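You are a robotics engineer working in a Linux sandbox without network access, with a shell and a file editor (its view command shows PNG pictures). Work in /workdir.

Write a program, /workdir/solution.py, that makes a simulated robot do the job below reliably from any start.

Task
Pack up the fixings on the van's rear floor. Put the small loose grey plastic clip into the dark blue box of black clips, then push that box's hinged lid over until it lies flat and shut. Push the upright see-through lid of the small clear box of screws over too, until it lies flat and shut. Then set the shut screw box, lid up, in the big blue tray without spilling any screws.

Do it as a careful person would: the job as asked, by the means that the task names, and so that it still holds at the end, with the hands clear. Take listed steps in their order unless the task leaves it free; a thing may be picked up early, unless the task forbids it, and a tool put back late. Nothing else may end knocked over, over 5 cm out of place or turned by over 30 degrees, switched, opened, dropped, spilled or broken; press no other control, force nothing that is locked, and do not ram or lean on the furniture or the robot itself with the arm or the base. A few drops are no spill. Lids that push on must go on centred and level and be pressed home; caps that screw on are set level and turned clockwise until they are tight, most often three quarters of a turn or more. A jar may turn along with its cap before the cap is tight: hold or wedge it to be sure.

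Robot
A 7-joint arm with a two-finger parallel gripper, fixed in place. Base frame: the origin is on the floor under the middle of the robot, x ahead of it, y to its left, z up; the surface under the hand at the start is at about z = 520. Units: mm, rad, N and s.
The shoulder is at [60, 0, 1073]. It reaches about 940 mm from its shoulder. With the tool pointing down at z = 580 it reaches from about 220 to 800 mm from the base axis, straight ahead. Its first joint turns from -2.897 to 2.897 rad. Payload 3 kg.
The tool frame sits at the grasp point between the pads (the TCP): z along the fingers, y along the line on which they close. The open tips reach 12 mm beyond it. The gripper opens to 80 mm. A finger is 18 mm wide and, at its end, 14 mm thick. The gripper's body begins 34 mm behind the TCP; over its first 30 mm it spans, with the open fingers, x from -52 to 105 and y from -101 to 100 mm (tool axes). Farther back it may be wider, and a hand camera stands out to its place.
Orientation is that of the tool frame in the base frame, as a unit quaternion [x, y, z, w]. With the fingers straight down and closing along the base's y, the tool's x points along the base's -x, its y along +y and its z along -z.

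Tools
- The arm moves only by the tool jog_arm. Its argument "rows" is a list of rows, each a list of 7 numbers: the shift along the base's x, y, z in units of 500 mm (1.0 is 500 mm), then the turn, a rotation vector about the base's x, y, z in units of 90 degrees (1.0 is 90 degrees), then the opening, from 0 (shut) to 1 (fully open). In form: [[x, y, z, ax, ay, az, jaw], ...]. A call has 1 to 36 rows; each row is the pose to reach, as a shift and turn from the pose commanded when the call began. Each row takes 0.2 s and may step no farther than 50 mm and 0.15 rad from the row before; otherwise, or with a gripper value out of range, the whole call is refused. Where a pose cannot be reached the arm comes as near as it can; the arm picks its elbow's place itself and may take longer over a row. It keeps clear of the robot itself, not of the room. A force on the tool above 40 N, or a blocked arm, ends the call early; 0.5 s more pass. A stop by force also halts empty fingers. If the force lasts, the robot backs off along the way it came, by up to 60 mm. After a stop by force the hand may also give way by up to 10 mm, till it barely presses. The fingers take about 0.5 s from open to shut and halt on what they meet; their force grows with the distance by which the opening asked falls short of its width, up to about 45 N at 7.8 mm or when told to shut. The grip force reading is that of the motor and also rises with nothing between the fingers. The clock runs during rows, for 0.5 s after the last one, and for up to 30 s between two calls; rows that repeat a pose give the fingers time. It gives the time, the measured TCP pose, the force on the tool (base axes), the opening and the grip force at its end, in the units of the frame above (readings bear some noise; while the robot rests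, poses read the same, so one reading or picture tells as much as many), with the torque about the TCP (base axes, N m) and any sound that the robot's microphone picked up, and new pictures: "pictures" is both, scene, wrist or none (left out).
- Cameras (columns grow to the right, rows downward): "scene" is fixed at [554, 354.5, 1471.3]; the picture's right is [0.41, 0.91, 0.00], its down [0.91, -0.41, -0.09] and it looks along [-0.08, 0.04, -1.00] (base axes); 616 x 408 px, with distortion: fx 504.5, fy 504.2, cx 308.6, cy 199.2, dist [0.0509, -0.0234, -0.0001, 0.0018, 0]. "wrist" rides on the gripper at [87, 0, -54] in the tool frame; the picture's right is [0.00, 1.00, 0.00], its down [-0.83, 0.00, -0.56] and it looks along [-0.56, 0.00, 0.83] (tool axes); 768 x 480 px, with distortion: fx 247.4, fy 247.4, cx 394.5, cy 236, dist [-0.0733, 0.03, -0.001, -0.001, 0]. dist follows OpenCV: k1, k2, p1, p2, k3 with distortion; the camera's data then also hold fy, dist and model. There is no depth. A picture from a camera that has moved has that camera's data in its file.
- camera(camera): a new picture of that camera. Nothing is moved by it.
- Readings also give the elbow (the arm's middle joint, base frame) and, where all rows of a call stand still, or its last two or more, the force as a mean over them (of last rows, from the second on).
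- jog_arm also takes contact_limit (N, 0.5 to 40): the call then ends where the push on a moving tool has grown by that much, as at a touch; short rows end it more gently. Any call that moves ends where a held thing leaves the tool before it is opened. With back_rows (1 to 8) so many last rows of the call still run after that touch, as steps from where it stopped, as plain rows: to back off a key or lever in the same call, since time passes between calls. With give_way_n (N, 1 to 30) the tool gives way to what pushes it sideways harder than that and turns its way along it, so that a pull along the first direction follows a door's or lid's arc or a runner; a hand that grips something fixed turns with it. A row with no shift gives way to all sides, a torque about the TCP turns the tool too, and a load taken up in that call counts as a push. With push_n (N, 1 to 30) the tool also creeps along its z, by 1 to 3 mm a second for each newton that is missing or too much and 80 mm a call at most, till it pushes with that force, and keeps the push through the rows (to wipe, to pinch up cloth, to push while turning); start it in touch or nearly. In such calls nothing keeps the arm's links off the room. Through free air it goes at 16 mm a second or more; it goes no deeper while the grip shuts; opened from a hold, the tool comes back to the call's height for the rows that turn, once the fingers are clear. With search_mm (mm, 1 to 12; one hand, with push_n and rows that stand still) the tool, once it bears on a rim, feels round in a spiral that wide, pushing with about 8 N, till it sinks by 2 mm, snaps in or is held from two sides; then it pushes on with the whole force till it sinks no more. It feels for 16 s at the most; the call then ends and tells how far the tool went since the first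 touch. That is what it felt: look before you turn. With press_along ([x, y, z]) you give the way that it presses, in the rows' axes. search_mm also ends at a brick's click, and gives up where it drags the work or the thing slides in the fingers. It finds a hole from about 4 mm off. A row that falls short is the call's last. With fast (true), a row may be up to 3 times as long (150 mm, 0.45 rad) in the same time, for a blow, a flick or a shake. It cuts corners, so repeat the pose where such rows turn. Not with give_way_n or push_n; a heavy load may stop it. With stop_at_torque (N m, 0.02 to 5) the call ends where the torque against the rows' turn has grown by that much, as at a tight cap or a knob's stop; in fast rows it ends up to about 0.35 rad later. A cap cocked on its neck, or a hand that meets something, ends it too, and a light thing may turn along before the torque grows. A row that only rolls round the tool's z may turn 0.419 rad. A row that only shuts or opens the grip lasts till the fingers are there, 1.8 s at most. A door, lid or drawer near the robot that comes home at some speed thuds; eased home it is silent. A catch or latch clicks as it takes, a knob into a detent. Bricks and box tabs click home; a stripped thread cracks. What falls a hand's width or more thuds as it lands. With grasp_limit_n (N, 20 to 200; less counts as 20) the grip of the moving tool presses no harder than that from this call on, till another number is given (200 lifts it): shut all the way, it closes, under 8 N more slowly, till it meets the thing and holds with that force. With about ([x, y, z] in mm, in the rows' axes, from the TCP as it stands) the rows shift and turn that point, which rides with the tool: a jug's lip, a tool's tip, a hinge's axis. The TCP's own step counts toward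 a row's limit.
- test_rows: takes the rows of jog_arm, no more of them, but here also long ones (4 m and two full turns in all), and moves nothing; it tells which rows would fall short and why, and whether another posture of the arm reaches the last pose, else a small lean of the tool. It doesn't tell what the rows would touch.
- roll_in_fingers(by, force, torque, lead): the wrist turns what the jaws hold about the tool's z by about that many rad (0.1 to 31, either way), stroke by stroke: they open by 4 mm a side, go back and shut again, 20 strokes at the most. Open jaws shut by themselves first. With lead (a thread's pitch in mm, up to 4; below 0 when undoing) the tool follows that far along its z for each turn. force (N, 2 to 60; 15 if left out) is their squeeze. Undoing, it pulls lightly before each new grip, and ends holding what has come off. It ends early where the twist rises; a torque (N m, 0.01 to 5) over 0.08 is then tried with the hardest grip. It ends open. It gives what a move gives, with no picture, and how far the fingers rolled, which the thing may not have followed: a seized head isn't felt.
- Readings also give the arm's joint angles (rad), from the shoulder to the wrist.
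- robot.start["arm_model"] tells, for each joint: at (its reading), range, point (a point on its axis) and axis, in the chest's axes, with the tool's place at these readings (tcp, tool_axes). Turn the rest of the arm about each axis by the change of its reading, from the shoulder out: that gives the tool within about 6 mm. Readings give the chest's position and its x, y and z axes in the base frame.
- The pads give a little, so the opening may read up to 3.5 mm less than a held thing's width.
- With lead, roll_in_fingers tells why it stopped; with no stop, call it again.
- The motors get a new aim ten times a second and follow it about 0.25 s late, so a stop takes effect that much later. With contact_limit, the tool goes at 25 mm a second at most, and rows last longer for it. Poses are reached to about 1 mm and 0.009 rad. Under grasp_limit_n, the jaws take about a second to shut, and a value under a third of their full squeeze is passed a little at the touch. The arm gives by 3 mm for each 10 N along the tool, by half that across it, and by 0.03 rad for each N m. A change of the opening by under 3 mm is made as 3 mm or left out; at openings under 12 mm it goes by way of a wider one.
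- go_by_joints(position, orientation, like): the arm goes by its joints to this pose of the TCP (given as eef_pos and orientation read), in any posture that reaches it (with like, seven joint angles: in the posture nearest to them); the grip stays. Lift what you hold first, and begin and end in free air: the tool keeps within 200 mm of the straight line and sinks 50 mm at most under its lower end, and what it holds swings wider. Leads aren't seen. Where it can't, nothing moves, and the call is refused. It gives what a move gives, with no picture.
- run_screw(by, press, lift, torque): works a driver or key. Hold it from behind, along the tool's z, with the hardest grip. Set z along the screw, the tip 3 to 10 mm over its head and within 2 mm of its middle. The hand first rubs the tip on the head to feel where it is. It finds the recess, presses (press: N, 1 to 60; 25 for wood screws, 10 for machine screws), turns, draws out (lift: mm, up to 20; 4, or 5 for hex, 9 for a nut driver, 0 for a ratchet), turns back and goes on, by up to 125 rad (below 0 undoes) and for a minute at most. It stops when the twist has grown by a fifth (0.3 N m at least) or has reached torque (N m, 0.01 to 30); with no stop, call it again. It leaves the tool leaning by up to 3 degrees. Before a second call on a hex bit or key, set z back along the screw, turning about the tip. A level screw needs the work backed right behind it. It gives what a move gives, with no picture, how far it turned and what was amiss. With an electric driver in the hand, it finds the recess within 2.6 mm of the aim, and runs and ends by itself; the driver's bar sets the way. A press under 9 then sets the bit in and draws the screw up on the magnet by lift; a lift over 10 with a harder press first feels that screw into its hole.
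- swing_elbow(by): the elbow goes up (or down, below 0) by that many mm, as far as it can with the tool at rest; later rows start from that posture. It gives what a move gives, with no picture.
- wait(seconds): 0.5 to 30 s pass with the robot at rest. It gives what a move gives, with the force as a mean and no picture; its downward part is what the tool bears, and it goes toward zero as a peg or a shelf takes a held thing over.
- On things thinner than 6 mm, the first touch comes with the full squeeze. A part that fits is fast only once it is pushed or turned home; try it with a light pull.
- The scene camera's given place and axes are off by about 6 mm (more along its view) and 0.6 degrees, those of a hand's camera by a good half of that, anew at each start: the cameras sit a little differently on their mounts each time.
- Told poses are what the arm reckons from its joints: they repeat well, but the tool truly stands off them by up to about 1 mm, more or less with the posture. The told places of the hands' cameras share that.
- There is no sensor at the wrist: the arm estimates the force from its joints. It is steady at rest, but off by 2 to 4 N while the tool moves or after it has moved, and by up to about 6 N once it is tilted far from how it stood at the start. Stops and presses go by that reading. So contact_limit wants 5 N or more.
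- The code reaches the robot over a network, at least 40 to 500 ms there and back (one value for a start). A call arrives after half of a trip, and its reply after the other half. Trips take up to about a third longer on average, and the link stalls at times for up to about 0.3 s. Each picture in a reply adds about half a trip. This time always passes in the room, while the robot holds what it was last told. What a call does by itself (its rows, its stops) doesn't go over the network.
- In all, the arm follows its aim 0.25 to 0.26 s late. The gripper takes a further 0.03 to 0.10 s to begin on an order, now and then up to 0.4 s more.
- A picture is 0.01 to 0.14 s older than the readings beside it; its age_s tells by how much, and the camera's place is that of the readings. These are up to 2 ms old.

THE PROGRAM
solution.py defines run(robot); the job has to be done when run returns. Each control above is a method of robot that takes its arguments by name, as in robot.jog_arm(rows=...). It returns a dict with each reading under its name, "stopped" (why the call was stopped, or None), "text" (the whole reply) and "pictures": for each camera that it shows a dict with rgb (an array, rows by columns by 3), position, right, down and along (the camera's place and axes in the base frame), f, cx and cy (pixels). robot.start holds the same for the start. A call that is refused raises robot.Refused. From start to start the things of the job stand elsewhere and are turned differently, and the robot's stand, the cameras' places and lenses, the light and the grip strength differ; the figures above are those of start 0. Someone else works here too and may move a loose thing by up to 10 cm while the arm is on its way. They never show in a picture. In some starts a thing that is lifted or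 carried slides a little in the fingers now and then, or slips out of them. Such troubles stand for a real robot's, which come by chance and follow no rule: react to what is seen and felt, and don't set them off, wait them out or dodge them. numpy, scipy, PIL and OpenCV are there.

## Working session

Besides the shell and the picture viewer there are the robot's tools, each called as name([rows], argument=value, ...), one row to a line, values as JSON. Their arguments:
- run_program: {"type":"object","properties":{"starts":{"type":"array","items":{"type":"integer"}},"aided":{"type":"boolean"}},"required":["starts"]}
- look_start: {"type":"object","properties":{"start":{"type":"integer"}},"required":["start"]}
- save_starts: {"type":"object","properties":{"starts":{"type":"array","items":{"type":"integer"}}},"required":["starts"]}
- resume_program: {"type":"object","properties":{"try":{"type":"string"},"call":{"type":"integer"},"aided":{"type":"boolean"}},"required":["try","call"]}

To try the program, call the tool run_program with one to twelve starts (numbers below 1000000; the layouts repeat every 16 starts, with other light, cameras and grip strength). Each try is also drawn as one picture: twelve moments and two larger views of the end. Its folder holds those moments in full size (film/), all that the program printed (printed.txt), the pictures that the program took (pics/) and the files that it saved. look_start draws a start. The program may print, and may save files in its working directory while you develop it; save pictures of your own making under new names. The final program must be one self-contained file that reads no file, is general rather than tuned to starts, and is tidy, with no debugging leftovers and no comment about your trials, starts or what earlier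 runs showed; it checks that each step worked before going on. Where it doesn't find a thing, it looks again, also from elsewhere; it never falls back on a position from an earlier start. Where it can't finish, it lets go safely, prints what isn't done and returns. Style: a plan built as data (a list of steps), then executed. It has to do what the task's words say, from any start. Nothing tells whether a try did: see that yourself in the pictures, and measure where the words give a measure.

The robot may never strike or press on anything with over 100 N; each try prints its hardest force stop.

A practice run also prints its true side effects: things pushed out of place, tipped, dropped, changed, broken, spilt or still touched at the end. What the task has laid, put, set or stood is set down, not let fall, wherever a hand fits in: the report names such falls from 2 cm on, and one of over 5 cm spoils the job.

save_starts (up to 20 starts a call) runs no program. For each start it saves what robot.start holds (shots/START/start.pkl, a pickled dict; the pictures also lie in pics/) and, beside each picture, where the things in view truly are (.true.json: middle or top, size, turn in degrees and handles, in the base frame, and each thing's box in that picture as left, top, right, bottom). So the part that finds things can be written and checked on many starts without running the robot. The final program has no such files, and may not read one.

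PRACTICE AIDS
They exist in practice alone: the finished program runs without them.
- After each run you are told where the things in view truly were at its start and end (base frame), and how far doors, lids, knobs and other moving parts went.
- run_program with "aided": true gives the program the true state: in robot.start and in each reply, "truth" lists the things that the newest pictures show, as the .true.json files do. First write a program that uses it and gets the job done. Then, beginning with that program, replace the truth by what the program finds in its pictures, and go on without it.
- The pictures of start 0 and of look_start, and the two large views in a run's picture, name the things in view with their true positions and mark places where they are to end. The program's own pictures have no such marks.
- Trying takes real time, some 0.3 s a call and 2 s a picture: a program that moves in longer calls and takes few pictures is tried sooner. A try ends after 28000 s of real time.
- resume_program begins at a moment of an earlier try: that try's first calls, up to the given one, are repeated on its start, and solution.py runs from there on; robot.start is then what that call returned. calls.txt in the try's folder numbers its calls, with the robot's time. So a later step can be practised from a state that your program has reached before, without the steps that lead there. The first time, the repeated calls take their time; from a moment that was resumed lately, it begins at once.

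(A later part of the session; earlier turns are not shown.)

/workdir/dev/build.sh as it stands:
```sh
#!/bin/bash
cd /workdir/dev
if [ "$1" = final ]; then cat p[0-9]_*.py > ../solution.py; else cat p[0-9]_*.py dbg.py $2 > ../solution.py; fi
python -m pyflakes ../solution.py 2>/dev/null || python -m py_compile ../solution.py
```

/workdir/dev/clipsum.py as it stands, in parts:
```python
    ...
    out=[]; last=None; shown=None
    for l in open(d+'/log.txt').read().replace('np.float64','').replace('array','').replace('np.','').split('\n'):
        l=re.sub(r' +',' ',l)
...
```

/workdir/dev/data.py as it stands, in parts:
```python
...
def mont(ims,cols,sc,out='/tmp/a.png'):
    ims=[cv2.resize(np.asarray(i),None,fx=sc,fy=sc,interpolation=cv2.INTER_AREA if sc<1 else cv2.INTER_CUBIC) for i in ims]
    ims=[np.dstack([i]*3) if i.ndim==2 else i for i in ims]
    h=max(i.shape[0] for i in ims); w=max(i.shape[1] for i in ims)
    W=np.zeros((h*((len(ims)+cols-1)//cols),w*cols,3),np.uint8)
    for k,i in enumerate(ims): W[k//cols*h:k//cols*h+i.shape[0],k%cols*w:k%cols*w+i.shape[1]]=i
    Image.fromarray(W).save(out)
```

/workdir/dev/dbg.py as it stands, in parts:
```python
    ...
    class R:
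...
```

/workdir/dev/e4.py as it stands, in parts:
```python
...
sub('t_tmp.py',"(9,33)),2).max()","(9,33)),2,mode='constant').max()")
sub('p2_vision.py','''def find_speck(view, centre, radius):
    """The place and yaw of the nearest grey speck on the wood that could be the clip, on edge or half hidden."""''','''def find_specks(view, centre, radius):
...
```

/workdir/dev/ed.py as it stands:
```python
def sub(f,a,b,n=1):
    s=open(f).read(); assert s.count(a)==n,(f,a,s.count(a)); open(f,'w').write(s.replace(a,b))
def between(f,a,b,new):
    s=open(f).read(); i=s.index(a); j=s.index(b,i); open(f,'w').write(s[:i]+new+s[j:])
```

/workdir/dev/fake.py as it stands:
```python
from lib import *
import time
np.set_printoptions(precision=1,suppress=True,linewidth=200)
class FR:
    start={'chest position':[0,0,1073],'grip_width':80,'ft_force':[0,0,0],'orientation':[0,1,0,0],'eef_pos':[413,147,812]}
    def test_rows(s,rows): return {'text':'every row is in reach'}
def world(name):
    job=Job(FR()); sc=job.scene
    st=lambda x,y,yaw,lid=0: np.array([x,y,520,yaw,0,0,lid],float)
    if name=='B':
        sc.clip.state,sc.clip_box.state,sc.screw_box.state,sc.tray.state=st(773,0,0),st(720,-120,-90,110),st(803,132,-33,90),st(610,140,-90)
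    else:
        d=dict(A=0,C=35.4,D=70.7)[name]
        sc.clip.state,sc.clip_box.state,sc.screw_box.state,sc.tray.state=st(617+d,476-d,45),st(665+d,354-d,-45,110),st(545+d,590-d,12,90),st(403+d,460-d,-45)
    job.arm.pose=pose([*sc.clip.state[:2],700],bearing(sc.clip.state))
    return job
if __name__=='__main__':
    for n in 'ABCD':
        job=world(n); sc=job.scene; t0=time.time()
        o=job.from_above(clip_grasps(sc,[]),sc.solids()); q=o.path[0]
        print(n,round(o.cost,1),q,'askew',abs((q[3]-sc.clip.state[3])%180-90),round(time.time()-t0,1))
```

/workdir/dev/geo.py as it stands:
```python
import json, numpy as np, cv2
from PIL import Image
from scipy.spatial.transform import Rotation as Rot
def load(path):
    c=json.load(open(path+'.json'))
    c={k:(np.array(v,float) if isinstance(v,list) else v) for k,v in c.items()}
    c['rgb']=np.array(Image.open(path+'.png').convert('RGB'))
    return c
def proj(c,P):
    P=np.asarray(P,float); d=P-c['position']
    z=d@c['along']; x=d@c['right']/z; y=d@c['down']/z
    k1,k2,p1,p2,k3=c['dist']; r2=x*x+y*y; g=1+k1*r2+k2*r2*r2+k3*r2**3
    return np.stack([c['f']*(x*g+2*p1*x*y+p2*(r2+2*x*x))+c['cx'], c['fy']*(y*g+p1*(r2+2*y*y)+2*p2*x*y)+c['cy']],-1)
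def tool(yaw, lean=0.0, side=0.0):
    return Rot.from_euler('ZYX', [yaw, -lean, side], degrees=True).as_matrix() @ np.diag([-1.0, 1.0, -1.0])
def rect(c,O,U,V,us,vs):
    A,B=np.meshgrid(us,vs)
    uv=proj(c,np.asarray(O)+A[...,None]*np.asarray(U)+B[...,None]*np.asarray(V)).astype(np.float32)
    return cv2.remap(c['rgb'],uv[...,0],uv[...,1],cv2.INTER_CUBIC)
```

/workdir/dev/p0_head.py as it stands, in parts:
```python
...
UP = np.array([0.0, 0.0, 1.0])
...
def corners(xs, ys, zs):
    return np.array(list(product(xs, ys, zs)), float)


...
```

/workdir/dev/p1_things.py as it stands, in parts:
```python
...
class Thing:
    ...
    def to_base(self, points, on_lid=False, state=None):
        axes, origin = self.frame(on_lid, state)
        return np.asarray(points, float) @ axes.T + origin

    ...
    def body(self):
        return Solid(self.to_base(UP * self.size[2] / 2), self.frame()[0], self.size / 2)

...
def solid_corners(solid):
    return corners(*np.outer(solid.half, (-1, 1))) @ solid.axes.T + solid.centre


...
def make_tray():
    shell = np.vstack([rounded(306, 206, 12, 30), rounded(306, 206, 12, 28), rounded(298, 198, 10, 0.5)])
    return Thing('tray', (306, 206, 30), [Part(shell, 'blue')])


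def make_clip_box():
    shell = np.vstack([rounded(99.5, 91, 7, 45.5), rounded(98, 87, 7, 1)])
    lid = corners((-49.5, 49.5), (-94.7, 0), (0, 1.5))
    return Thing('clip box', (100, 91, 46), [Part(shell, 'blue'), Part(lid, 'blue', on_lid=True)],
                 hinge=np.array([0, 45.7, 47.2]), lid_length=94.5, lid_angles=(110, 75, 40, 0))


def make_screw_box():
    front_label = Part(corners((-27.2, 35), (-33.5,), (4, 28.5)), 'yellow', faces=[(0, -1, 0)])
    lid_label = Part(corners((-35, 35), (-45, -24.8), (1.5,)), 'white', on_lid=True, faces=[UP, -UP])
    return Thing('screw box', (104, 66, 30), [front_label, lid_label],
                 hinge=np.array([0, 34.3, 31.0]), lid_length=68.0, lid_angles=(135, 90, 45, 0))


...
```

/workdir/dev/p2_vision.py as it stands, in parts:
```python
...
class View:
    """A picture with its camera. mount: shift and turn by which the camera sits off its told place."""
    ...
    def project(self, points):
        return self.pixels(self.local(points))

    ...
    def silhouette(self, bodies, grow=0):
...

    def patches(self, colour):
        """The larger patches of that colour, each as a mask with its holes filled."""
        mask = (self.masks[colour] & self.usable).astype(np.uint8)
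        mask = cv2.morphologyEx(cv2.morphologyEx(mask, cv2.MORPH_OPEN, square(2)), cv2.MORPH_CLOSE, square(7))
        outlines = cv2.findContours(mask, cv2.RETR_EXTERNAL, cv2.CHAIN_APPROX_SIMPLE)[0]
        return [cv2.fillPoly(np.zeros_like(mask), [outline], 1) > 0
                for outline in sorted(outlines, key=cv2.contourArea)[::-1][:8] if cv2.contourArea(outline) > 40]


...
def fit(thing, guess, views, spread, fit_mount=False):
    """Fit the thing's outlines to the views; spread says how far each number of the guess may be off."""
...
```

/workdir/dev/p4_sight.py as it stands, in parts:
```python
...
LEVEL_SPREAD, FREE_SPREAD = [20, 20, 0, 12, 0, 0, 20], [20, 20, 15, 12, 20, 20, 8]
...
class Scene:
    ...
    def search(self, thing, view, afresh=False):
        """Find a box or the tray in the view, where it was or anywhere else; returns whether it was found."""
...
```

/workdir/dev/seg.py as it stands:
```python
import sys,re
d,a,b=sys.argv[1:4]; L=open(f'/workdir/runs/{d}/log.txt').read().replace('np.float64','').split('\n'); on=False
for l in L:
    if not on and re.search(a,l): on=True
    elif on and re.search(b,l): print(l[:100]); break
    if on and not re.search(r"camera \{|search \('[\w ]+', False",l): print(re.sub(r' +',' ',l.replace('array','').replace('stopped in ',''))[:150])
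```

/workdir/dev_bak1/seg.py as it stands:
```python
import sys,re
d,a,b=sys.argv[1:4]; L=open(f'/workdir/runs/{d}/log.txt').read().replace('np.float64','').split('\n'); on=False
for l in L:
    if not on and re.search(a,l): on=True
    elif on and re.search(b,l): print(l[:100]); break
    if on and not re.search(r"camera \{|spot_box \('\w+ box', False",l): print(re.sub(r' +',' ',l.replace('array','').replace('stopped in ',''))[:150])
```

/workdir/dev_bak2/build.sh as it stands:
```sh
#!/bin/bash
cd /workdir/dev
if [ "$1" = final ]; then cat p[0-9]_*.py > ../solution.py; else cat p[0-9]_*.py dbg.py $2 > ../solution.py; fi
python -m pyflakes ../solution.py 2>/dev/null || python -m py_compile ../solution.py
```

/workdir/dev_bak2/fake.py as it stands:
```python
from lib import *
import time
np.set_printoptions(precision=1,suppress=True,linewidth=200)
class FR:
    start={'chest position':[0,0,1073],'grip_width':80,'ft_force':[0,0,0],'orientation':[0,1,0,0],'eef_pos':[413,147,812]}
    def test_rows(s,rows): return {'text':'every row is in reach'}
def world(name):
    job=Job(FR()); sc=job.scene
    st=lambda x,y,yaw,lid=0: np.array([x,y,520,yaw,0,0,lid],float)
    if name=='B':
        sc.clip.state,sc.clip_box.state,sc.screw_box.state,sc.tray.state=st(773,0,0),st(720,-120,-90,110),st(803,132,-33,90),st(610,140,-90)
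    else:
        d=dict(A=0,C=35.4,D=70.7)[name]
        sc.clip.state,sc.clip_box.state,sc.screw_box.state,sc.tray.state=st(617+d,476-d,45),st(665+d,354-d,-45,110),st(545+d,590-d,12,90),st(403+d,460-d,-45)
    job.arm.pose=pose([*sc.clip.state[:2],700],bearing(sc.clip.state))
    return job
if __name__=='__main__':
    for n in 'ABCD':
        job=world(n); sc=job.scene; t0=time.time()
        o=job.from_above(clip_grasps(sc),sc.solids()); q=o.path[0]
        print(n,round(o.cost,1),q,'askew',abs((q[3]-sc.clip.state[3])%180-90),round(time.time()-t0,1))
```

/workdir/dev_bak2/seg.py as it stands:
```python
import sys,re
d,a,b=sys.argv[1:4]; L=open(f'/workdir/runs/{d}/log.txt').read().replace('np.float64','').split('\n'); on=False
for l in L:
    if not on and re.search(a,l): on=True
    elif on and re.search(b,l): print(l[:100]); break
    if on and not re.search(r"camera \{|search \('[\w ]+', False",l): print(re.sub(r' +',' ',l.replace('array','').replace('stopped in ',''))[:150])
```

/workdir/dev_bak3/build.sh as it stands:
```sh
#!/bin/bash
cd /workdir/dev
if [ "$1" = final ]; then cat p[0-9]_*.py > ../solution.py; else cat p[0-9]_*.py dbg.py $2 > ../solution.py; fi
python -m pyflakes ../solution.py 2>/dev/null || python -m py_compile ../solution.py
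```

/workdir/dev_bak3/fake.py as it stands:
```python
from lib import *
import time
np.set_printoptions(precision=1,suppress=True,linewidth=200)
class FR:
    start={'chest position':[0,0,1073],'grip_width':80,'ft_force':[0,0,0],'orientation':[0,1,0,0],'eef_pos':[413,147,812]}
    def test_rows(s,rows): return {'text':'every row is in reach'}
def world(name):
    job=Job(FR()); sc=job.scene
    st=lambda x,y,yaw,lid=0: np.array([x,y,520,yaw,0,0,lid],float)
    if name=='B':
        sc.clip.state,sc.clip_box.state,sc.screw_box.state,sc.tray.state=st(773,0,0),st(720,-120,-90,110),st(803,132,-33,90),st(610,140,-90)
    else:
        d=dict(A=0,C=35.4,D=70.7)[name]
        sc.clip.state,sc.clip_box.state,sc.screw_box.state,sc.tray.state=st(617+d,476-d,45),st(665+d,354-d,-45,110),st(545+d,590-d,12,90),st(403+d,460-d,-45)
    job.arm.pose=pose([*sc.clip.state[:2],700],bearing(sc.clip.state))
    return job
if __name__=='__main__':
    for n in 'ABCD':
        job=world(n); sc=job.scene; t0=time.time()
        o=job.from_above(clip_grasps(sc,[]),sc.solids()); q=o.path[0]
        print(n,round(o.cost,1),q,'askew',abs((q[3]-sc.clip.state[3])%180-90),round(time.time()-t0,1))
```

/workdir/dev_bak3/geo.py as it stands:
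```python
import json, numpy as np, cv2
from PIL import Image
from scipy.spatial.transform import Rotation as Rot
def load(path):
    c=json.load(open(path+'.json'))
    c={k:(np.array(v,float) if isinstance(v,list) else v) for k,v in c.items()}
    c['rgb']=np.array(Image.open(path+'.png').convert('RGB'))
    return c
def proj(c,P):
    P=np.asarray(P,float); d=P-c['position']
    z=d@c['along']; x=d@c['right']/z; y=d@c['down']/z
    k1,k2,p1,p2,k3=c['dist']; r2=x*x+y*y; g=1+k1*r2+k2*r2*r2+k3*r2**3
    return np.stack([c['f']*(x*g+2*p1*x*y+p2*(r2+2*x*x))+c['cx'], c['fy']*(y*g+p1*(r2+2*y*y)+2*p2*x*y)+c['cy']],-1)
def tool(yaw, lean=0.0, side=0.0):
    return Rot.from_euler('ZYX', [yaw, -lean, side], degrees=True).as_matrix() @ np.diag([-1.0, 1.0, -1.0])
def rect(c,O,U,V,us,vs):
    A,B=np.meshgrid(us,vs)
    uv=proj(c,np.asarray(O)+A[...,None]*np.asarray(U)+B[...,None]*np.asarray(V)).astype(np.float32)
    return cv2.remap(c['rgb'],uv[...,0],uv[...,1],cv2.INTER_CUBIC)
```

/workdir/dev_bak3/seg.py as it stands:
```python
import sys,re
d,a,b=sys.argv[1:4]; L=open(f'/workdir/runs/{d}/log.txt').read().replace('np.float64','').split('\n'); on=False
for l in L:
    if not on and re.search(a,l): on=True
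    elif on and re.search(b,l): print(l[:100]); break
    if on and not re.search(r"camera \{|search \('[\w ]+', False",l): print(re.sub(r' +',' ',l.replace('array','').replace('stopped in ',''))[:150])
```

```bash
cd /workdir/dev; ./build.sh dbg; python seg.py 024_start1 'practice drop' 'Done: set' | grep -v "search ('[tc]" | cut -c1-135 | head -90
```

```text
## Setback at "set the screw box in the tray": practice drop at 0.68
 94 t148 jog1 [669.3 136.4 586.1] F [0. 0.2 0.9] w 80.2 
 95 t149 jog4 [669.3 136.4 586.2] F [-0.1 0.1 0.7] w 80.2 
 96 t152 jog8 [668.9 136.8 694. ] F [ 0.8 -0.6 -1.6] w 80.2 
 98 t154 jog6 [612.9 138. 700.7] F [-0.1 0.3 -0.9] w 80.2 
 search ('screw box', True, ([658. , 137.9, 523. , 327. , 0. , 0. , 1.4])) (0.1s)
 101 t158 jog14 [655.9 136. 699.9] F [-2. -0.1 0.2] w 80.2 
 104 t162 jog12 [659.6 135.3 699.6] F [ 0.4 -0.2 -0.2] w 80.2 
 search ('screw box', True, ([300.6, 109.6, 520. , 270.4, 0. , 0. , 25.2])) (0.5s)
 107 t167 jog19 [297.3 109. 701. ] F [-0.7 0.5 0.2] w 80.2 
 search ('screw box', True, ([673.3, 141.8, 523. , 336.5, 0. , 0. , 4.7])) (0.5s)
 110 t171 jog11 [652.7 93.3 694.3] F [-2.2 0.3 -0.8] w 80.2 
 113 t174 jog9 [697. 94.6 694.9] F [-1.7 -0.4 0.2] w 80.2 
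 116 t179 jog16 [622.7 126. 695.3] F [1.3 0.5 0.6] w 80.2 
 measure_leaning ('screw box', True, ([667.4, 135.5, 539.8, 327.3, 14. , 0.4, 2.7])) (2.3s)
 choose lid_presses ((0.2), ([647.5, 116.2, 581. , 27.3, 0. , 0. , 0. ]), (49.2), (131.2)) (0.1s)
 119 t182 jog5 [647.6 116.7 621. ] F [-0.1 -0.7 1.3] w 0.0 
 spot ('screw box', True, ([667.4, 135.5, 539.8, 327.4, 14. , 0.4, 2.7])) (0.1s)
 121 t185 jog9 {'contact': 12} [647.5 116.3 589.6] F [ 0.1 -1. 0.5] w 0.0 
 122 t188 jog12 {'contact': 5} [647.5 116.6 584. ] F [-0.7 -0.1 0.8] w 0.0 row 11: TOUCH 
 123 t189 jog1 [647.6 116.3 583.5] F [-1.3 -1.3 2.9] w 0.0 
 124 t190 jog1 [647.6 116.3 583.1] F [-2.4 -1.3 5.7] w 0.0 
 125 t191 jog1 [647.8 116.3 582.9] F [-3.3 -1.1 10.1] w 0.0 
 126 t192 jog1 [647.9 116.5 582.7] F [-3.8 -1.8 12.5] w 0.0 
 127 t192 jog1 [648.1 116.5 582.6] F [-4.9 -1.8 15.1] w 0.0 
 128 t193 jog1 [648.6 117.2 582.6] F [-5.7 -1.4 17.4] w 0.0 
 129 t194 jog1 [648.8 117.3 582.5] F [-6.8 -1. 21.6] w 0.0 
 130 t195 jog1 [649.1 117.7 582.5] F [-7.5 -0.5 23.6] w 0.0 
 131 t196 jog1 [649.2 118.2 582.2] F [-8.5 0.1 28.1] w 0.0 
 TRUTH screw box ([665.0, 138.0, 554.0], -34.0, 15)
 132 t197 jog1 [649.5 118.6 582.2] F [-9.3 0.4 30.2] w 0.0 
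 133 t198 jog1 [649.9 119.4 582.2] F [-10.1 1.2 34.3] w 0.0 
 134 t199 jog1 [651.1 119.1 583.5] F [-1.8 -1. 5.4] w 0.0 row 1: the force on the tool passed its limit at 41 N (the readings are from 
 TRUTH screw box ([668.0, 138.0, 554.0], -35.0, 15)
 135 t200 jog4 [650.2 120. 616.5] F [-0.5 1. 0. ] w 0.0 
 136 t202 jog7 {'contact': 12} [648. 115.7 589.4] F [-0.7 -0.6 0.8] w 0.0 
 TRUTH screw box ([666.0, 137.0, 554.0], -35.0, 15)
 137 t205 jog15 {'contact': 5} [647.8 116.2 583.6] F [ 0.5 -0.7 2.9] w 0.0 row 9: TOUCH 
 138 t206 jog9 {'contact': 5} [647.8 115.8 583.3] F [-0.2 -1.6 3.2] w 0.0 row 4: TOUCH 
 139 t208 jog3 [647.5 115.8 627.3] F [-1.2 -0.2 -0.5] w 0.0 
 141 t210 jog8 [665.9 132.9 700.4] F [ 0.4 -0.6 -0.7] w 79.8 
 144 t214 jog12 [669.3 133.9 699.6] F [ 1.2 -0.2 -0.7] w 79.8 
 search ('screw box', True, ([286.8, 108.8, 520. , 269.8, 0. , 0. , 117.5])) (0.4s)
## Setback at "set the screw box in the tray": the lid of the screw box is not shut
 146 t216 jog1 [669.5 133.9 699.8] F [ 1.1 -0.3 -0.7] w 79.8 
 148 t217 jog4 [613.7 135.9 700.4] F [0.3 0. 0. ] w 79.8 
 151 t223 jog20 [283.4 108.4 700.3] F [ 0.8 0.1 -0.7] w 79.8 
 TRUTH bonded parts tray ([612.0, 139.0, 535.0], -90.0, 0)
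 search ('screw box', True, ([674.8, 143.1, 523. , 336.2, 0. , 0. , 5.2])) (0.4s)
 154 t227 jog12 [653.8 94.7 694.4] F [-1.3 -0.8 0.4] w 79.8 
 157 t230 jog9 [698.2 95.5 695.1] F [-0.2 -0.5 0.9] w 79.8 
 160 t235 jog16 [623.9 129.1 695.3] F [ 0.5 0.4 -1.4] w 79.8 
 measure_leaning ('screw box', True, ([670.1, 135.9, 539.5, 325.4, 14.2, -0.1, 3.2])) (2.0s)
 choose box_grasps ((5.7), ([657.1, 136. , 590.9, -35. , 18.3, -3. , 80. ]), (9.1), (118.6)) (0.3s)
 163 t240 jog12 [653.8 136. 602.9] F [-1.8 -0.3 0.3] w 79.8 
 spot ('screw box', True, ([670.1, 136.4, 539.5, 325.4, 14.2, -0.1, 2.7])) (0.1s)
 165 t243 jog13 {'contact': 12} [665.6 135.6 560.5] F [0.8 0.6 1.6] w 79.8 
 166 t245 jog4 {'grasp_l': 40} [665.6 135.6 560.6] F [0.7 0.5 1.6] w 65.4 
 choose box_set_downs (0.0, ([616.3, 137. , 544.6, -34.9, 4.3, -3.1, 80. ]), (31.5), (130.9)) (0.0s)
 169 t247 jog7 [616.4 136.9 583. ] F [ 0.2 0.1 -1.9] w 65.4 
 TRUTH screw box ([615.0, 138.0, 577.0], -35.0, 0)
 170 t252 jog22 {'contact': 5} [616.4 137. 561.6] F [ 0.6 -0.6 0.1] w 65.4 
 TRUTH screw box ([615.0, 138.0, 555.0], -35.0, 1)
 171 t257 jog22 {'contact': 5} [616.7 137.6 545.5] F [-0.3 0. 1.6] w 65.4 row 20: TOUCH 
 TRUTH screw box ([615.0, 138.0, 539.0], -35.0, 0)
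 172 t259 jog4 [616.7 137.6 545.5] F [ 0.2 -0.6 0.4] w 79.4 
 173 t260 jog5 [615.3 137.4 595. ] F [-1.2 -1.2 -0.4] w 79.4 
 175 t264 jog17 [615.2 135.4 700.7] F [ 0.4 0.1 -0.4] w 79.4 
 search ('screw box', True, ([616.2, 137.6, 523. , 325.4, 0. , 0. , 3.5])) (0.3s)
 choose lid_presses ((0.0), ([603.3, 119. , 568.3, 55.4, 0. , 0. , 0. ]), (52.3), (155.6)) (0.0s)
 178 t267 jog5 [602.9 119.8 607.7] F [ 0.5 -1. 0. ] w 0.0 
 spot ('screw box', True, ([616. , 138. , 523. , 325.4, 0. , 0. , 2.7])) (0.1s)
 180 t270 jog9 {'contact': 12} [603.3 118.5 577.5] F [-0.2 -0.6 1.3] w 0.0 
 181 t273 jog13 {'contact': 5} [603.7 119. 569.5] F [ 0.1 -0.9 0.7] w 0.0 row 12: TOUCH 
 182 t274 jog1 [603.8 119. 569.4] F [-1.6 -1. 5.1] w 0.0 
 183 t275 jog1 [603.9 119. 569.3] F [-1.1 -2.2 7.5] w 0.0 
 184 t276 jog1 [604. 119.1 569.3] F [-0.7 -0.9 9.3] w 0.0 
 185 t276 jog1 [604.1 119.1 569.2] F [-2.3 -1.4 14.1] w 0.0 
 186 t277 jog1 [604.2 119.3 569.1] F [-3.1 -1.4 16.4] w 0.0 
 187 t278 jog1 [604.6 119.4 569. ] F [-5.3 -2.1 21.8] w 0.0 
 TRUTH screw box ([617.0, 138.0, 539.0], -34.0, 0)
 188 t279 jog1 [605.3 119.4 568.9] F [-5.8 -2.2 24. ] w 0.0 
 189 t280 jog1 [605.7 119.5 568.8] F [-4.6 -2. 27. ] w 0.0 
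 190 t281 jog1 [606.1 119.7 568.9] F [-5.8 -2.4 30.1] w 0.0 
 191 t282 jog1 [606.6 119.8 568.9] F [-6.9 -2.6 32.5] w 0.0 
 192 t282 jog1 [607.1 119.9 568.8] F [-7.8 -1.9 37.4] w 0.0 
 TRUTH screw box ([619.0, 139.0, 539.0], -34.0, 0)
 193 t283 jog1 [607.6 120. 568.8] F [-6.8 -2.8 38.8] w 0.0 
 194 t285 jog4 [602.7 119. 586. ] F [-0.1 -0.7 -1.3] w 0.0 
 TRUTH screw box ([615.0, 138.0, 539.0], -35.0, 0)
```

resume_program(try="024_start4", call=19, aided=true)

```text
start 4: the program ran to its end; ended at 266 s after 135 calls; force stops 1, the hardest at 40 N; side effects: none; picture: runs/028_start4/film.png
truly, at the start (base frame, mm): curtain clip middle [688.0, 405.0, 523.0], turned -45.0 degrees; clip box middle [735.0, 283.0, 543.0], turned -45.0 degrees; clip box lid middle [780.0, 328.0, 612.0], turned to 110.0 degrees (shut 0.0, open 110.0); screw box lid middle [609.0, 554.0, 585.0], turned to 90.0 degrees (shut 0.0, open 150.0); screw box middle [616.0, 520.0, 535.0], turned 12.0 degrees; bonded parts tray top [474.0, 389.0, 523.0], turned -45.0 degrees; bonded parts tray middle [474.0, 389.0, 535.0], turned -45.0 degrees
truly, at the end (base frame, mm): clip box middle [737.0, 282.0, 543.0], turned -44.0 degrees; clip box lid middle [736.0, 281.0, 568.0], turned to -0.0 degrees (shut 0.0, open 110.0); screw box lid middle [473.0, 387.0, 557.0], turned to 1.3 degrees (shut 0.0, open 150.0); screw box middle [473.0, 387.0, 539.0], turned 12.0 degrees; bonded parts tray top [474.0, 389.0, 523.0], turned -45.0 degrees; screw middle [489.0, 371.0, 549.0], turned -165.0 degrees; screw middle [465.0, 366.0, 549.0], turned -163.0 degrees; screw middle [481.0, 409.0, 549.0], turned -174.0 degrees; screw middle [457.0, 404.0, 549.0], turned 17.0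 degrees; screw middle [510.0, 388.0, 549.0], turned -167.0 degrees; screw middle [439.0, 373.0, 549.0], turned -174.0 degrees; screw middle [513.0, 376.0, 549.0], turned 10.0 degrees; screw middle [441.0, 361.0, 549.0], turned -164.0 degrees; screw middle [505.0, 414.0, 549.0], turned -168.0 degrees; screw middle [433.0, 399.0, 549.0], turned 8.0 degrees; screw middle [492.0, 377.0, 543.0], turned 108.0 degrees
truly, parts that move: clip box lid turns from 0 (shut) to 110 (open) degrees: 110 at the start, -0 to 110 on the way, -0 at the end; screw box lid turns from 0 (shut) to 150 (open) degrees: 90 at the start, -0 to 90 on the way, 1.3 at the end
```

```bash
cd /workdir/dev; python seg.py 028_start4 'Done: shut the clip' 'zzz' | grep -v "search ('[tc]" | cut -c1-135 | head -90; python seg.py 028_start4 'clip_rakes' 'clip_grasps' | grep -v "search" | cut -c1-135
```

```text
## Done: shut the clip box's lid
 90 t190 jog10 [614.4 516.8 700. ] F [0.9 1.8 0.2] w 79.9 
 search ('screw box', True, ([616.1, 520.1, 520. , 12.6, 0. , 0. , 90.1])) (0.3s)
 choose lid_sweeps ((0.8), ([612.4, 531.5, 613.3, 192.6, 4.6, 3.9, 80. ]), (12.1), (11.4)) (0.4s)
 93 t196 jog16 [612.1 530.7 648.1] F [-0.1 1.3 0. ] w 79.9 
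 spot ('screw box', True, ([616.6, 520. , 520. , 12.4, 0. , 0. , 90.6])) (0.1s)
 95 t201 jog22 {'contact': 12} [624.7 488.8 606.4] F [ 1.5 1.6 -0.5] w 79.9 
 TRUTH screw box lid 57.4
 96 t205 jog16 {'contact': 12} [631.8 461.6 573.2] F [ 0.5 0.4 -0.2] w 79.9 
 TRUTH screw box lid 9.3
 97 t206 jog2 [631.6 461.3 613.3] F [ 1.5 2.2 -1. ] w 79.9 
 choose lid_presses ((1.0), ([625.4, 509.9, 568.1, 192.4, 9.2, 7.7, 0. ]), (39.7), (9.5)) (0.0s)
 99 t209 jog8 [625.4 510.1 608.7] F [ 2. 0.7 -0.8] w 0.0 
 spot ('screw box', True, ([615.1, 520.8, 520. , 12.4, 0. , 0. , 7.8])) (0.1s)
 101 t212 jog9 {'contact': 12} [623.4 511.1 576.6] F [2. 1.3 0.3] w 0.0 
 102 t215 jog12 {'contact': 5} [625.1 511.2 570.5] F [0.7 1.2 1.9] w 0.0 row 11: TOUCH 
 TRUTH screw box lid 3.2
 103 t216 jog1 [624.6 511. 570.2] F [1.8 1.9 2.1] w 0.0 
 104 t216 jog1 [625.2 511.1 569.4] F [-0.4 0.2 4.8] w 0.0 
 105 t217 jog1 [625.2 511.1 569. ] F [1.2 0.7 6.1] w 0.0 
 106 t218 jog1 [625.2 511.2 568.7] F [-0.2 -0.3 7.9] w 0.0 
 TRUTH screw box lid 2.5
 107 t219 jog1 [625.4 511.4 568.2] F [-1.4 -1.3 11.4] w 0.0 
 108 t220 jog1 [625.9 511.8 566.5] F [-2.1 -1.8 11.6] w 0.0 click
 TRUTH screw box lid -0.0
 TRUTH screw box ([618.0, 521.0, 535.0], 12.0, 0)
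 109 t221 jog3 [624.2 510.5 605.1] F [ 1. 0.4 -0.7] w 0.0 
 TRUTH screw box ([616.0, 520.0, 535.0], 12.0, 0)
 111 t226 jog17 [616. 518.6 700.8] F [ 1.4 -0.1 0. ] w 79.9 
 search ('screw box', True, ([616.5, 520.6, 520. , 12.4, 0. , 0. , 3.2])) (0.2s)
## Done: shut the screw box's lid
 114 t228 jog7 [474.4 383.8 700. ] F [1.8 0.1 0.1] w 79.9 
 search ('screw box', True, ([615.3, 522.1, 520. , 12.3, 0. , 0. , 2.3])) (0.0s)
 117 t231 jog7 [615.4 519.3 700.1] F [0.7 0.1 0.2] w 79.9 
 search ('screw box', True, ([616.3, 520.8, 520. , 12.4, 0. , 0. , 2.5])) (0.2s)
 choose box_grasps ((7.6), ([616.3, 520.8, 576. , 192.4, 24.4, 5.4, 80. ]), (9.9), (4.7)) (0.3s)
 120 t236 jog17 [616.2 520.7 588.5] F [-1. 0.5 -1.8] w 79.9 
 spot ('screw box', True, ([616.1, 520.5, 520. , 12.3, 0. , 0. , 3.1])) (0.0s)
 122 t240 jog12 {'contact': 12} [617.1 521. 544.3] F [ 1.5 1.9 -1.8] w 79.9 
 123 t242 jog4 {'grasp_l': 40} [617.1 520.7 544.1] F [ 1.1 1.8 -2. ] w 66.2 
 choose box_set_downs (0.0, ([474.7, 387.5, 547.1, 192.5, 24.3, 5.6, 80. ]), (22.2), (135.3)) (0.0s)
 126 t246 jog17 [474.4 387.2 586.2] F [ 1.5 0.9 -2.2] w 66.4 
 TRUTH screw box lid 1.0
 TRUTH screw box ([473.0, 387.0, 576.0], 12.0, 0)
 127 t251 jog22 {'contact': 5} [474.2 387.9 564.3] F [ 1.2 1.1 -4.2] w 66.4 
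 TRUTH screw box ([473.0, 387.0, 554.0], 12.0, 0)
 128 t256 jog22 {'contact': 5} [474.6 387. 549.3] F [ 0.8 2.1 -3. ] w 66.4 row 18: TOUCH 
 TRUTH screw box ([473.0, 387.0, 539.0], 12.0, 0)
 129 t257 jog9 {'contact': 5} [474.5 387.8 548.9] F [ 1.2 2.4 -3.9] w 66.4 row 4: TOUCH 
 130 t259 jog4 [474.7 387.8 548.9] F [ 1.2 3. -3.5] w 79.9 
 131 t260 jog5 [474.3 387.7 599.1] F [-0.7 2.8 -1.3] w 79.9 
 133 t265 jog17 [473.7 385. 700.1] F [ 0.5 -1. 0.1] w 79.9 
 search ('screw box', True, ([473.3, 388. , 523. , 12.6, 0. , 0. , 5. ])) (0.2s)
## Done: set the screw box in the tray
 135 t266 jog2 [474.1 384.7 754.9] F [ 1.3 -0.3 -0.4] w 79.9 
## Done: take the hand away

 choose clip_rakes ((14.5), ([685.6, 300.6, 561. , 45.5, 19.6, 20. , 16. ]), (6.7), (3.4)) (0.4s)
 15 t56 jog8 [686. 300.8 596.8] F [-0.1 1.2 -1.9] w 15.9 
 spot ('clip box', np.True_, ([737.7, 284.4, 520. , 315.5, 0. , 0. , 109.8])) (0.1s)
 17 t59 jog9 {'contact': 12} [686.2 300.7 560. ] F [ 0.6 1.3 -2.5] w 15.9 
 18 t61 jog4 {'grasp_l': 45} [686.1 300.6 560.1] F [ 0.5 1.3 -2.5] w 3.0 
 19 t62 jog2 [685.7 300.3 572.3] F [ 0.6 2.9 -3.9] w 3.0 
 TRUTH clip box ([736.0, 282.0, 555.0], -45.0, 0)
 21 t66 jog16 [667.4 471.3 573.3] F [ 0.8 1.1 -2. ] w 3.0 
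 TRUTH clip box ([721.0, 466.0, 556.0], -30.0, 0)
 22 t71 jog22 {'contact': 12} [658.9 405.3 576.4] F [ 0.6 1. -0.7] w 3.0 
 TRUTH curtain clip ([704.0, 423.0, 523.0], -48.0, 0)
 TRUTH clip box ([711.0, 398.0, 555.0], -29.0, 11)
 23 t72 jog3 {'contact': 12} [653.6 397.1 573.3] F [ 2.4 0.9 -1.8] w 3.0 
 TRUTH clip box ([707.0, 393.0, 557.0], -29.0, 1)
 25 t76 jog12 [686. 300.2 571.1] F [ 1.2 1.1 -2.2] w 3.0 
 TRUTH clip box ([737.0, 282.0, 554.0], -44.0, 1)
 26 t79 jog17 {'contact': 5} [686.7 300.7 560.5] F [ 1.5 1.8 -1.9] w 3.0 row 14: TOUCH 
 TRUTH clip box ([737.0, 283.0, 544.0], -45.0, 1)
 27 t81 jog4 [686.6 300.7 560.5] F [ 1.8 1.9 -1.8] w 15.9 
 28 t82 jog3 [685.9 300.1 595.7] F [ 0.6 1.9 -2.9] w 15.9 
 30 t85 jog8 [736.2 282.7 699.7] F [1.1 0.9 0.1] w 79.9 
 32 t87 jog4 [761.9 322.8 695.1] F [0.5 0.2 0.2] w 79.9 
 35 t90 jog7 [678.1 477.8 699.7] F [ 2.3 1.5 -1.4] w 79.9 
 spot_clip (True, ([704.3, 423.4, 520. , 42. , 0. , 0. , 0. ])) (0.6s)
    choose clip_grasps None (1.5s)
```

```bash
cd /workdir/runs; for d in 0[0-2]*_start*; do [ -f $d/log.txt ] && grep -q "Done: set the" $d/log.txt && echo "$d $(awk '/click/{c++} c>=2 && /TRUTH screw box lid/{printf "%s ", $NF}' $d/log.txt) | w $(grep grasp_l $d/log.txt | grep ': 40' | sed 's/.* w //' | tr '\n' ' ') | $(grep box_grasps $d/log.txt | tail -1 | sed 's/np.float64//g; s/array//g; s/  */ /g' | cut -c20-90)"; done; grep -n "limit at" 028_start4/log.txt | cut -c1-150;  grep -B14 -A8 "limit at" 028_start4/log.txt | cut -c1-150
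```

```text
010_start0 -0.0  | w 66.1    | ((9.3), ([528.7, 587.3, 541. , 192.1, 19.6, 4.2, 80. ]), (9.2), (6.0)) 
012_start4 -0.0  | w 66.2    | ((7.5), ([612.1, 514.5, 541. , 192.4, 19.5, 4.3, 80. ]), (9.0), (6.0)) 
013_start17 -0.0  | w 66.0    | ((7.6), ([804.1, 132.1, 544. , 146.6, 20.9, -13.8, 80. ]), (9.0), (5.7)
013_start23 -0.0  | w 66.2    | ((8.5), ([538.2, 588.9, 544. , 191.5, 24.5, 5. , 80. ]), (9.3), (4.8)) 
013_start26 -0.0  | w 66.1    | ((8.4), ([571.3, 554.4, 541. , 191.8, 19.6, 4.1, 80. ]), (8.9), (5.0)) 
013_start27 -0.0 3.0 2.3 -0.0  | w 66.0   66.0    | ((5.4), ([489.1, 597.1, 538. , 20.7, 9.4, 3.5, 80. ]), (10.6), (9.3)) (
013_start28 -0.0 0.9 0.0  | w 66.2    | ((8.5), ([538.1, 588.3, 544. , 191.8, 24.5, 5.1, 80. ]), (9.5), (5.1)) 
013_start29 -0.0  | w 66.1    | ((9.4), ([533.7, 590.1, 544. , 192. , 24.5, 5.2, 80. ]), (9.0), (6.4)) 
013_start30 -0.0  | w 66.0    | ((8.4), ([568.5, 554.6, 541. , 191.6, 19.6, 4. , 80. ]), (9.1), (6.2)) 
013_start31 -0.0  | w 65.9    | ((9.3), ([528.8, 588.5, 541. , 192. , 19.6, 4.1, 80. ]), (8.9), (5.2)) 
015_start33 -0.0  | w 66.1    | ((7.6), ([802.4, 132.4, 576. , 146.5, 20.9, -13.8, 80. ]), (9.0), (6.9)
023_start5 -0.0  | w 66.2   65.9   65.5    | ((4.7), ([415. , 490.8, 586.4, 13. , 15. , 3.5, 80. ]), (14.9), (118.2)
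024_start1 -0.0  | w 66.1   65.4    | ((5.7), ([657.1, 136. , 590.9, -35. , 18.3, -3. , 80. ]), (9.1), (118.6
024_start7 -0.0 1.0 -0.0 1.4 0.0  | w 66.3   66.4    | ((8.4), ([538.9, 590.4, 579. , 190.9, 24.5, 4.7, 80. ]), (12.1), (5.0))
028_start4 -0.0 1.0  | w 66.2    | ((7.6), ([616.3, 520.8, 576. , 192.4, 24.4, 5.4, 80. ]), (9.9), (4.7)) 
146:  84 t182 jog1  [712.8 257.5 581.9] F [1.1 0.5 3.1] w 0.0 stopped in row 1: the force on the tool passed its limit at 40 N (the readings are from 
    choose lid_presses (np.float64(0.0), array([712.7, 257.6, 581.5, 136. ,   0. ,   0. ,   0. ]), np.float64(80.5), np.float64(43.0)) (0.0s)
  76 t171 jog5  [712.5 257.9 621.3] F [1.  0.8 0.4] w 0.0  
  77 camera {'camera': 'wrist'}
    spot ('clip box', np.True_, array([738.9, 284.8, 520. , 316. ,   0. ,   0. ,   5. ])) (0.0s)
  78 t174 jog9 {'contact': 12} [712.9 256.8 590.6] F [ 1.1 -0.2  1.1] w 0.0  
      TRUTH clip box lid 4.8
  79 t176 jog13 {'contact': 5} [713.5 257.7 586.3] F [1.7 0.6 2.7] w 0.0 stopped in row 8: TOUCH 
      TRUTH clip box lid 2.5
  80 t178 jog8 {'contact': 5} [714.  257.3 585.9] F [1.8 0.9 3.6] w 0.0 stopped in row 5: TOUCH 
      TRUTH clip box ([738.0, 282.0, 543.0], -44.0, 0)
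  81 t179 jog1  [713.8 257.4 585.4] F [2.6 0.1 5. ] w 0.0  
  82 t180 jog1  [713.8 257.4 585. ] F [ 1.6 -0.6  6.7] w 0.0  
  83 t180 jog1  [714.1 257.4 584.4] F [-0.1 -1.1  9.6] w 0.0  
      TRUTH clip box lid 1.7
  84 t182 jog1  [712.8 257.5 581.9] F [1.1 0.5 3.1] w 0.0 stopped in row 1: the force on the tool passed its limit at 40 N (the readings are from afte
      TRUTH curtain clip ([745.0, 262.0, 527.0], 66.0, 167)
      TRUTH clip box lid -0.0
  85 t183 jog3  [713.1 257.3 627.2] F [ 0.9  0.7 -0.9] w 0.0  
  87 t187 jog15  [737.2 283.  699.8] F [0.9 0.2 0.2] w 79.9  
  88 camera {'camera': 'wrist'}
    search ('clip box', True, array([737.5, 283. , 520. , 316. ,   0. ,   0. ,   0.5])) (0.3s)
    search ('screw box', True, array([613.9, 519.7, 520. ,  12.6,   0. ,   0. ,  89.7])) (0.0s)
    search ('tray', True, array([471.9, 389. , 520. , 135.5,   0. ,   0. ,   0. ])) (0.0s)
```

```bash
cd /workdir/dev; ls ../runs/024_start1/pics/*wrist.png | tr '\n' ' ' | sed 's#../runs/024_start1/pics/##g'; grep -n "camera" ../runs/024_start1/calls.txt | awk -F: '{print NR": "$2}' | tr '\n' ';'; cat data.py
```

```text
000_wrist.png 005_wrist.png 008_wrist.png 009_wrist.png 011_wrist.png 015_wrist.png 020_wrist.png 031_wrist.png 037_wrist.png 041_wrist.png 044_wrist.png 055_wrist.png 068_wrist.png 072_wrist.png 075_wrist.png 084_wrist.png 096_wrist.png 100_wrist.png 103_wrist.png 107_wrist.png 121_wrist.png 124_wrist.png 127_wrist.png 131_wrist.png 135_wrist.png 138_wrist.png 141_wrist.png 145_wrist.png 169_wrist.png 173_wrist.png 177_wrist.png 180_wrist.png 184_wrist.png 187_wrist.png 190_wrist.png 194_wrist.png 207_wrist.png 211_wrist.png 233_wrist.png 1: 1 0.1 s camera;2: 4 6.5 s camera;3: 6 11.8 s camera;4: 7 12.2 s camera;5: 9 16.0 s camera;6: 12 18.4 s camera;7: 16 24.7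 s camera;8: 25 41.5 s camera;9: 30 48.9 s camera;10: 33 50.9 s camera;11: 36 55.8 s camera;12: 44 72.8 s camera;13: 55 88.4 s camera;14: 58 92.1 s camera;15: 61 96.9 s camera;16: 68 111.4 s camera;17: 78 126.0 s camera;18: 81 129.0 s camera;19: 84 131.8 s camera;20: 87 137.3 s camera;21: 99 153.8 s camera;22: 102 158.0 s camera;23: 105 161.8 s camera;24: 108 167.3 s camera;25: 111 171.2 s camera;26: 114 174.5 s camera;27: 117 179.5 s camera;28: 120 182.7 s camera;29: 142 210.5 s camera;30: 145 214.3 s camera;31: 149 217.5 s camera;32: 152 223.0 s camera;33: 155 226.9 s camera;34: 158 230.2 s camera;35: 161 235.1 s camera;36: 164 239.7 s camera;37: 176 264.7 s camera;38: 179 267.2 s camera;39: 200 291.9 s camera;import glob, json
from geo import *
def dataset(s, run='009'):
    d=f'/workdir/runs/{run}_start{s}'
    log=json.load(open(d+'/log.json')); fs=sorted(glob.glob(d+'/pics/*_wrist.png'))
    out={}
    for l,f in zip(log,fs):
        l['wrist']=load(f[:-4]); l['file']=f
        try: l['scene']=load(f[:-9]+'scene')
        except FileNotFoundError: pass
        out[l['tag']]=l
    return out
def mont(ims,cols,sc,out='/tmp/a.png'):
    ims=[cv2.resize(np.asarray(i),None,fx=sc,fy=sc,interpolation=cv2.INTER_AREA if sc<1 else cv2.INTER_CUBIC) for i in ims]
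    ims=[np.dstack([i]*3) if i.ndim==2 else i for i in ims]
    h=max(i.shape[0] for i in ims); w=max(i.shape[1] for i in ims)
    W=np.zeros((h*((len(ims)+cols-1)//cols),w*cols,3),np.uint8)
    for k,i in enumerate(ims): W[k//cols*h:k//cols*h+i.shape[0],k%cols*w:k%cols*w+i.shape[1]]=i
    Image.fromarray(W).save(out)
```

```bash
cd /workdir/dev; rm -f /tmp/a.png; cat > t_tmp.py <<'EOF'
from data import *
from fake import *
ims=[]
for n,st in (('124',[658,137.9,523,327,0,0,1.4]),('127',[300.6,109.6,520,270.4,0,0,25.2]),('169',[667.4,135.5,539.8,327.3,14,.4,2.7]),('173',[286.8,108.8,520,269.8,0,0,117.5])):
    v=View(load(f'/workdir/runs/024_start1/pics/{n}_wrist')); b=make_screw_box(); b.state=np.array(st,float)
    im=v.camera['rgb'].copy()
    for p in b.parts:
        px=v.project(b.to_base(p.points,p.on_lid)); cv2.polylines(im,[cv2.convexHull(px.astype(np.int32))],True,(255,0,255),1)
    px=v.project(solid_corners(b.body())); cv2.polylines(im,[cv2.convexHull(px.astype(np.int32))],True,(0,255,0),1)
    f=fit(b,b.state,[v],LEVEL_SPREAD); print(n,f.state,f.fitting,f.tried)
    ims.append(im)
mont(ims,2,.85)
EOF
python t_tmp.py
```

```text
124 [667.9 135.5 523.  330.    0.    0.   -2.2] 43 82
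127 [322.  112.3 520.  270.1   0.    0.   21.9] 34 42
169 [670.6 134.1 539.8 325.8  14.    0.4 -25.7] 38 42
173 [308.8 111.  520.  270.1   0.    0.  119.3] 35 42
```

View /tmp/a.png

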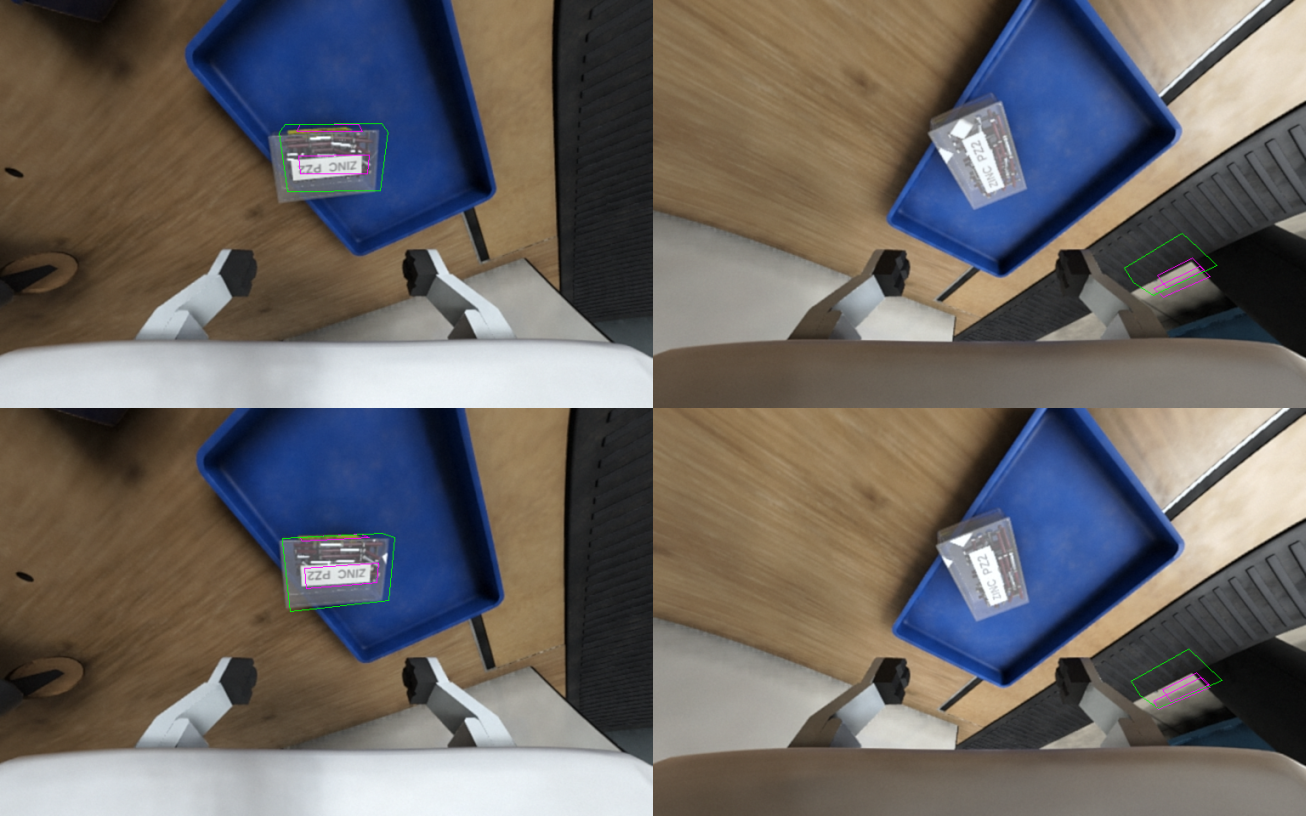

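```bash
cd /workdir/dev; cat > e9.py <<'EOF'
from ed import *
sub('p2_vision.py', '''    def patches(self, colour):''', '''    def floor_share(self, thing, state):
        """How much of the rim round the thing's body shows wood or the tray (0 to 1)."""
        body = thing.to_base(corners(*np.outer(thing.size, (-0.5, 0.5))) + UP * thing.size[2] / 2, state=state)
        rim = self.silhouette([body], grow=12) & ~self.silhouette([body], grow=3) & self.usable
        return np.count_nonzero((self.warmth[rim] > 0.12) | self.masks['blue'][rim]) / (np.count_nonzero(rim) + 1)

    def patches(self, colour):''')
EOF
python e9.py; cat > t_floor.py <<'EOF'
from data import *
from fake import *
import re,os
T={t.name:t for t in (make_tray(),make_clip_box(),make_screw_box())}; R={n:[] for n in T}
for d in sorted(glob.glob('/workdir/runs/0*_start*')):
    if int(d.split('/')[-1][:3]) not in (13,15,23,24) or not os.path.exists(d+'/log.txt'): continue
    fs=sorted(glob.glob(d+'/pics/*_wrist.png'))[1:]; k=-1; v=None; w=80
    for l in open(d+'/log.txt'):
        if "camera {'camera': 'wrist'}" in l: k+=1; v=None
        m=re.search(r' w (\S+)',l)
        if m: w=float(m.group(1))
        m=re.search(r"(search|spot) \('(.*?)', (np.)?True_?, array\((\[.*?\])",l)
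        if m and m.group(2) in T and k<len(fs):
            v=v or View(load(fs[k][:-4]),opening=w); st=np.array(eval(m.group(4)))
            R[m.group(2)].append((round(v.floor_share(T[m.group(2)],st),2),m.group(1),fs[k][14:],st[:2].tolist()))
for n,r in R.items():
    print(n,len(r)); [print('  ',x) for x in sorted(r)[:6]]
EOF
python t_floor.py
```

```text
tray 92
   (np.float64(0.89), 'search', '015_start33/pics/033_wrist.png', [607.0, 141.2])
   (np.float64(0.9), 'search', '024_start4/pics/024_wrist.png', [469.1, 383.1])
   (np.float64(0.91), 'search', '023_start5/pics/016_wrist.png', [403.1, 460.2])
   (np.float64(0.91), 'search', '024_start4/pics/015_wrist.png', [474.1, 387.7])
   (np.float64(0.92), 'search', '023_start5/pics/129_wrist.png', [400.2, 459.9])
   (np.float64(0.92), 'search', '024_start4/pics/028_wrist.png', [472.0, 388.1])
clip box 57
   (np.float64(0.92), 'spot', '023_start5/pics/057_wrist.png', [666.2, 356.1])
   (np.float64(0.95), 'search', '015_start33/pics/033_wrist.png', [719.3, -119.9])
   (np.float64(0.95), 'spot', '015_start33/pics/074_wrist.png', [721.5, -120.2])
   (np.float64(0.95), 'spot', '024_start1/pics/031_wrist.png', [721.0, -120.9])
   (np.float64(0.95), 'spot', '024_start7/pics/058_wrist.png', [665.2, 355.0])
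   (np.float64(0.96), 'search', '024_start7/pics/013_wrist.png', [664.8, 354.7])
screw box 111
   (np.float64(0.23), 'search', '024_start1/pics/173_wrist.png', [286.8, 108.8])
   (np.float64(0.25), 'search', '024_start1/pics/127_wrist.png', [300.6, 109.6])
   (np.float64(0.77), 'search', '024_start1/pics/121_wrist.png', [658.0, 137.9])
   (np.float64(0.83), 'search', '023_start5/pics/159_wrist.png', [419.5, 496.2])
   (np.float64(0.85), 'search', '023_start5/pics/156_wrist.png', [421.7, 495.3])
   (np.float64(0.9), 'search', '015_start33/pics/009_wrist.png', [802.0, 130.5])
```

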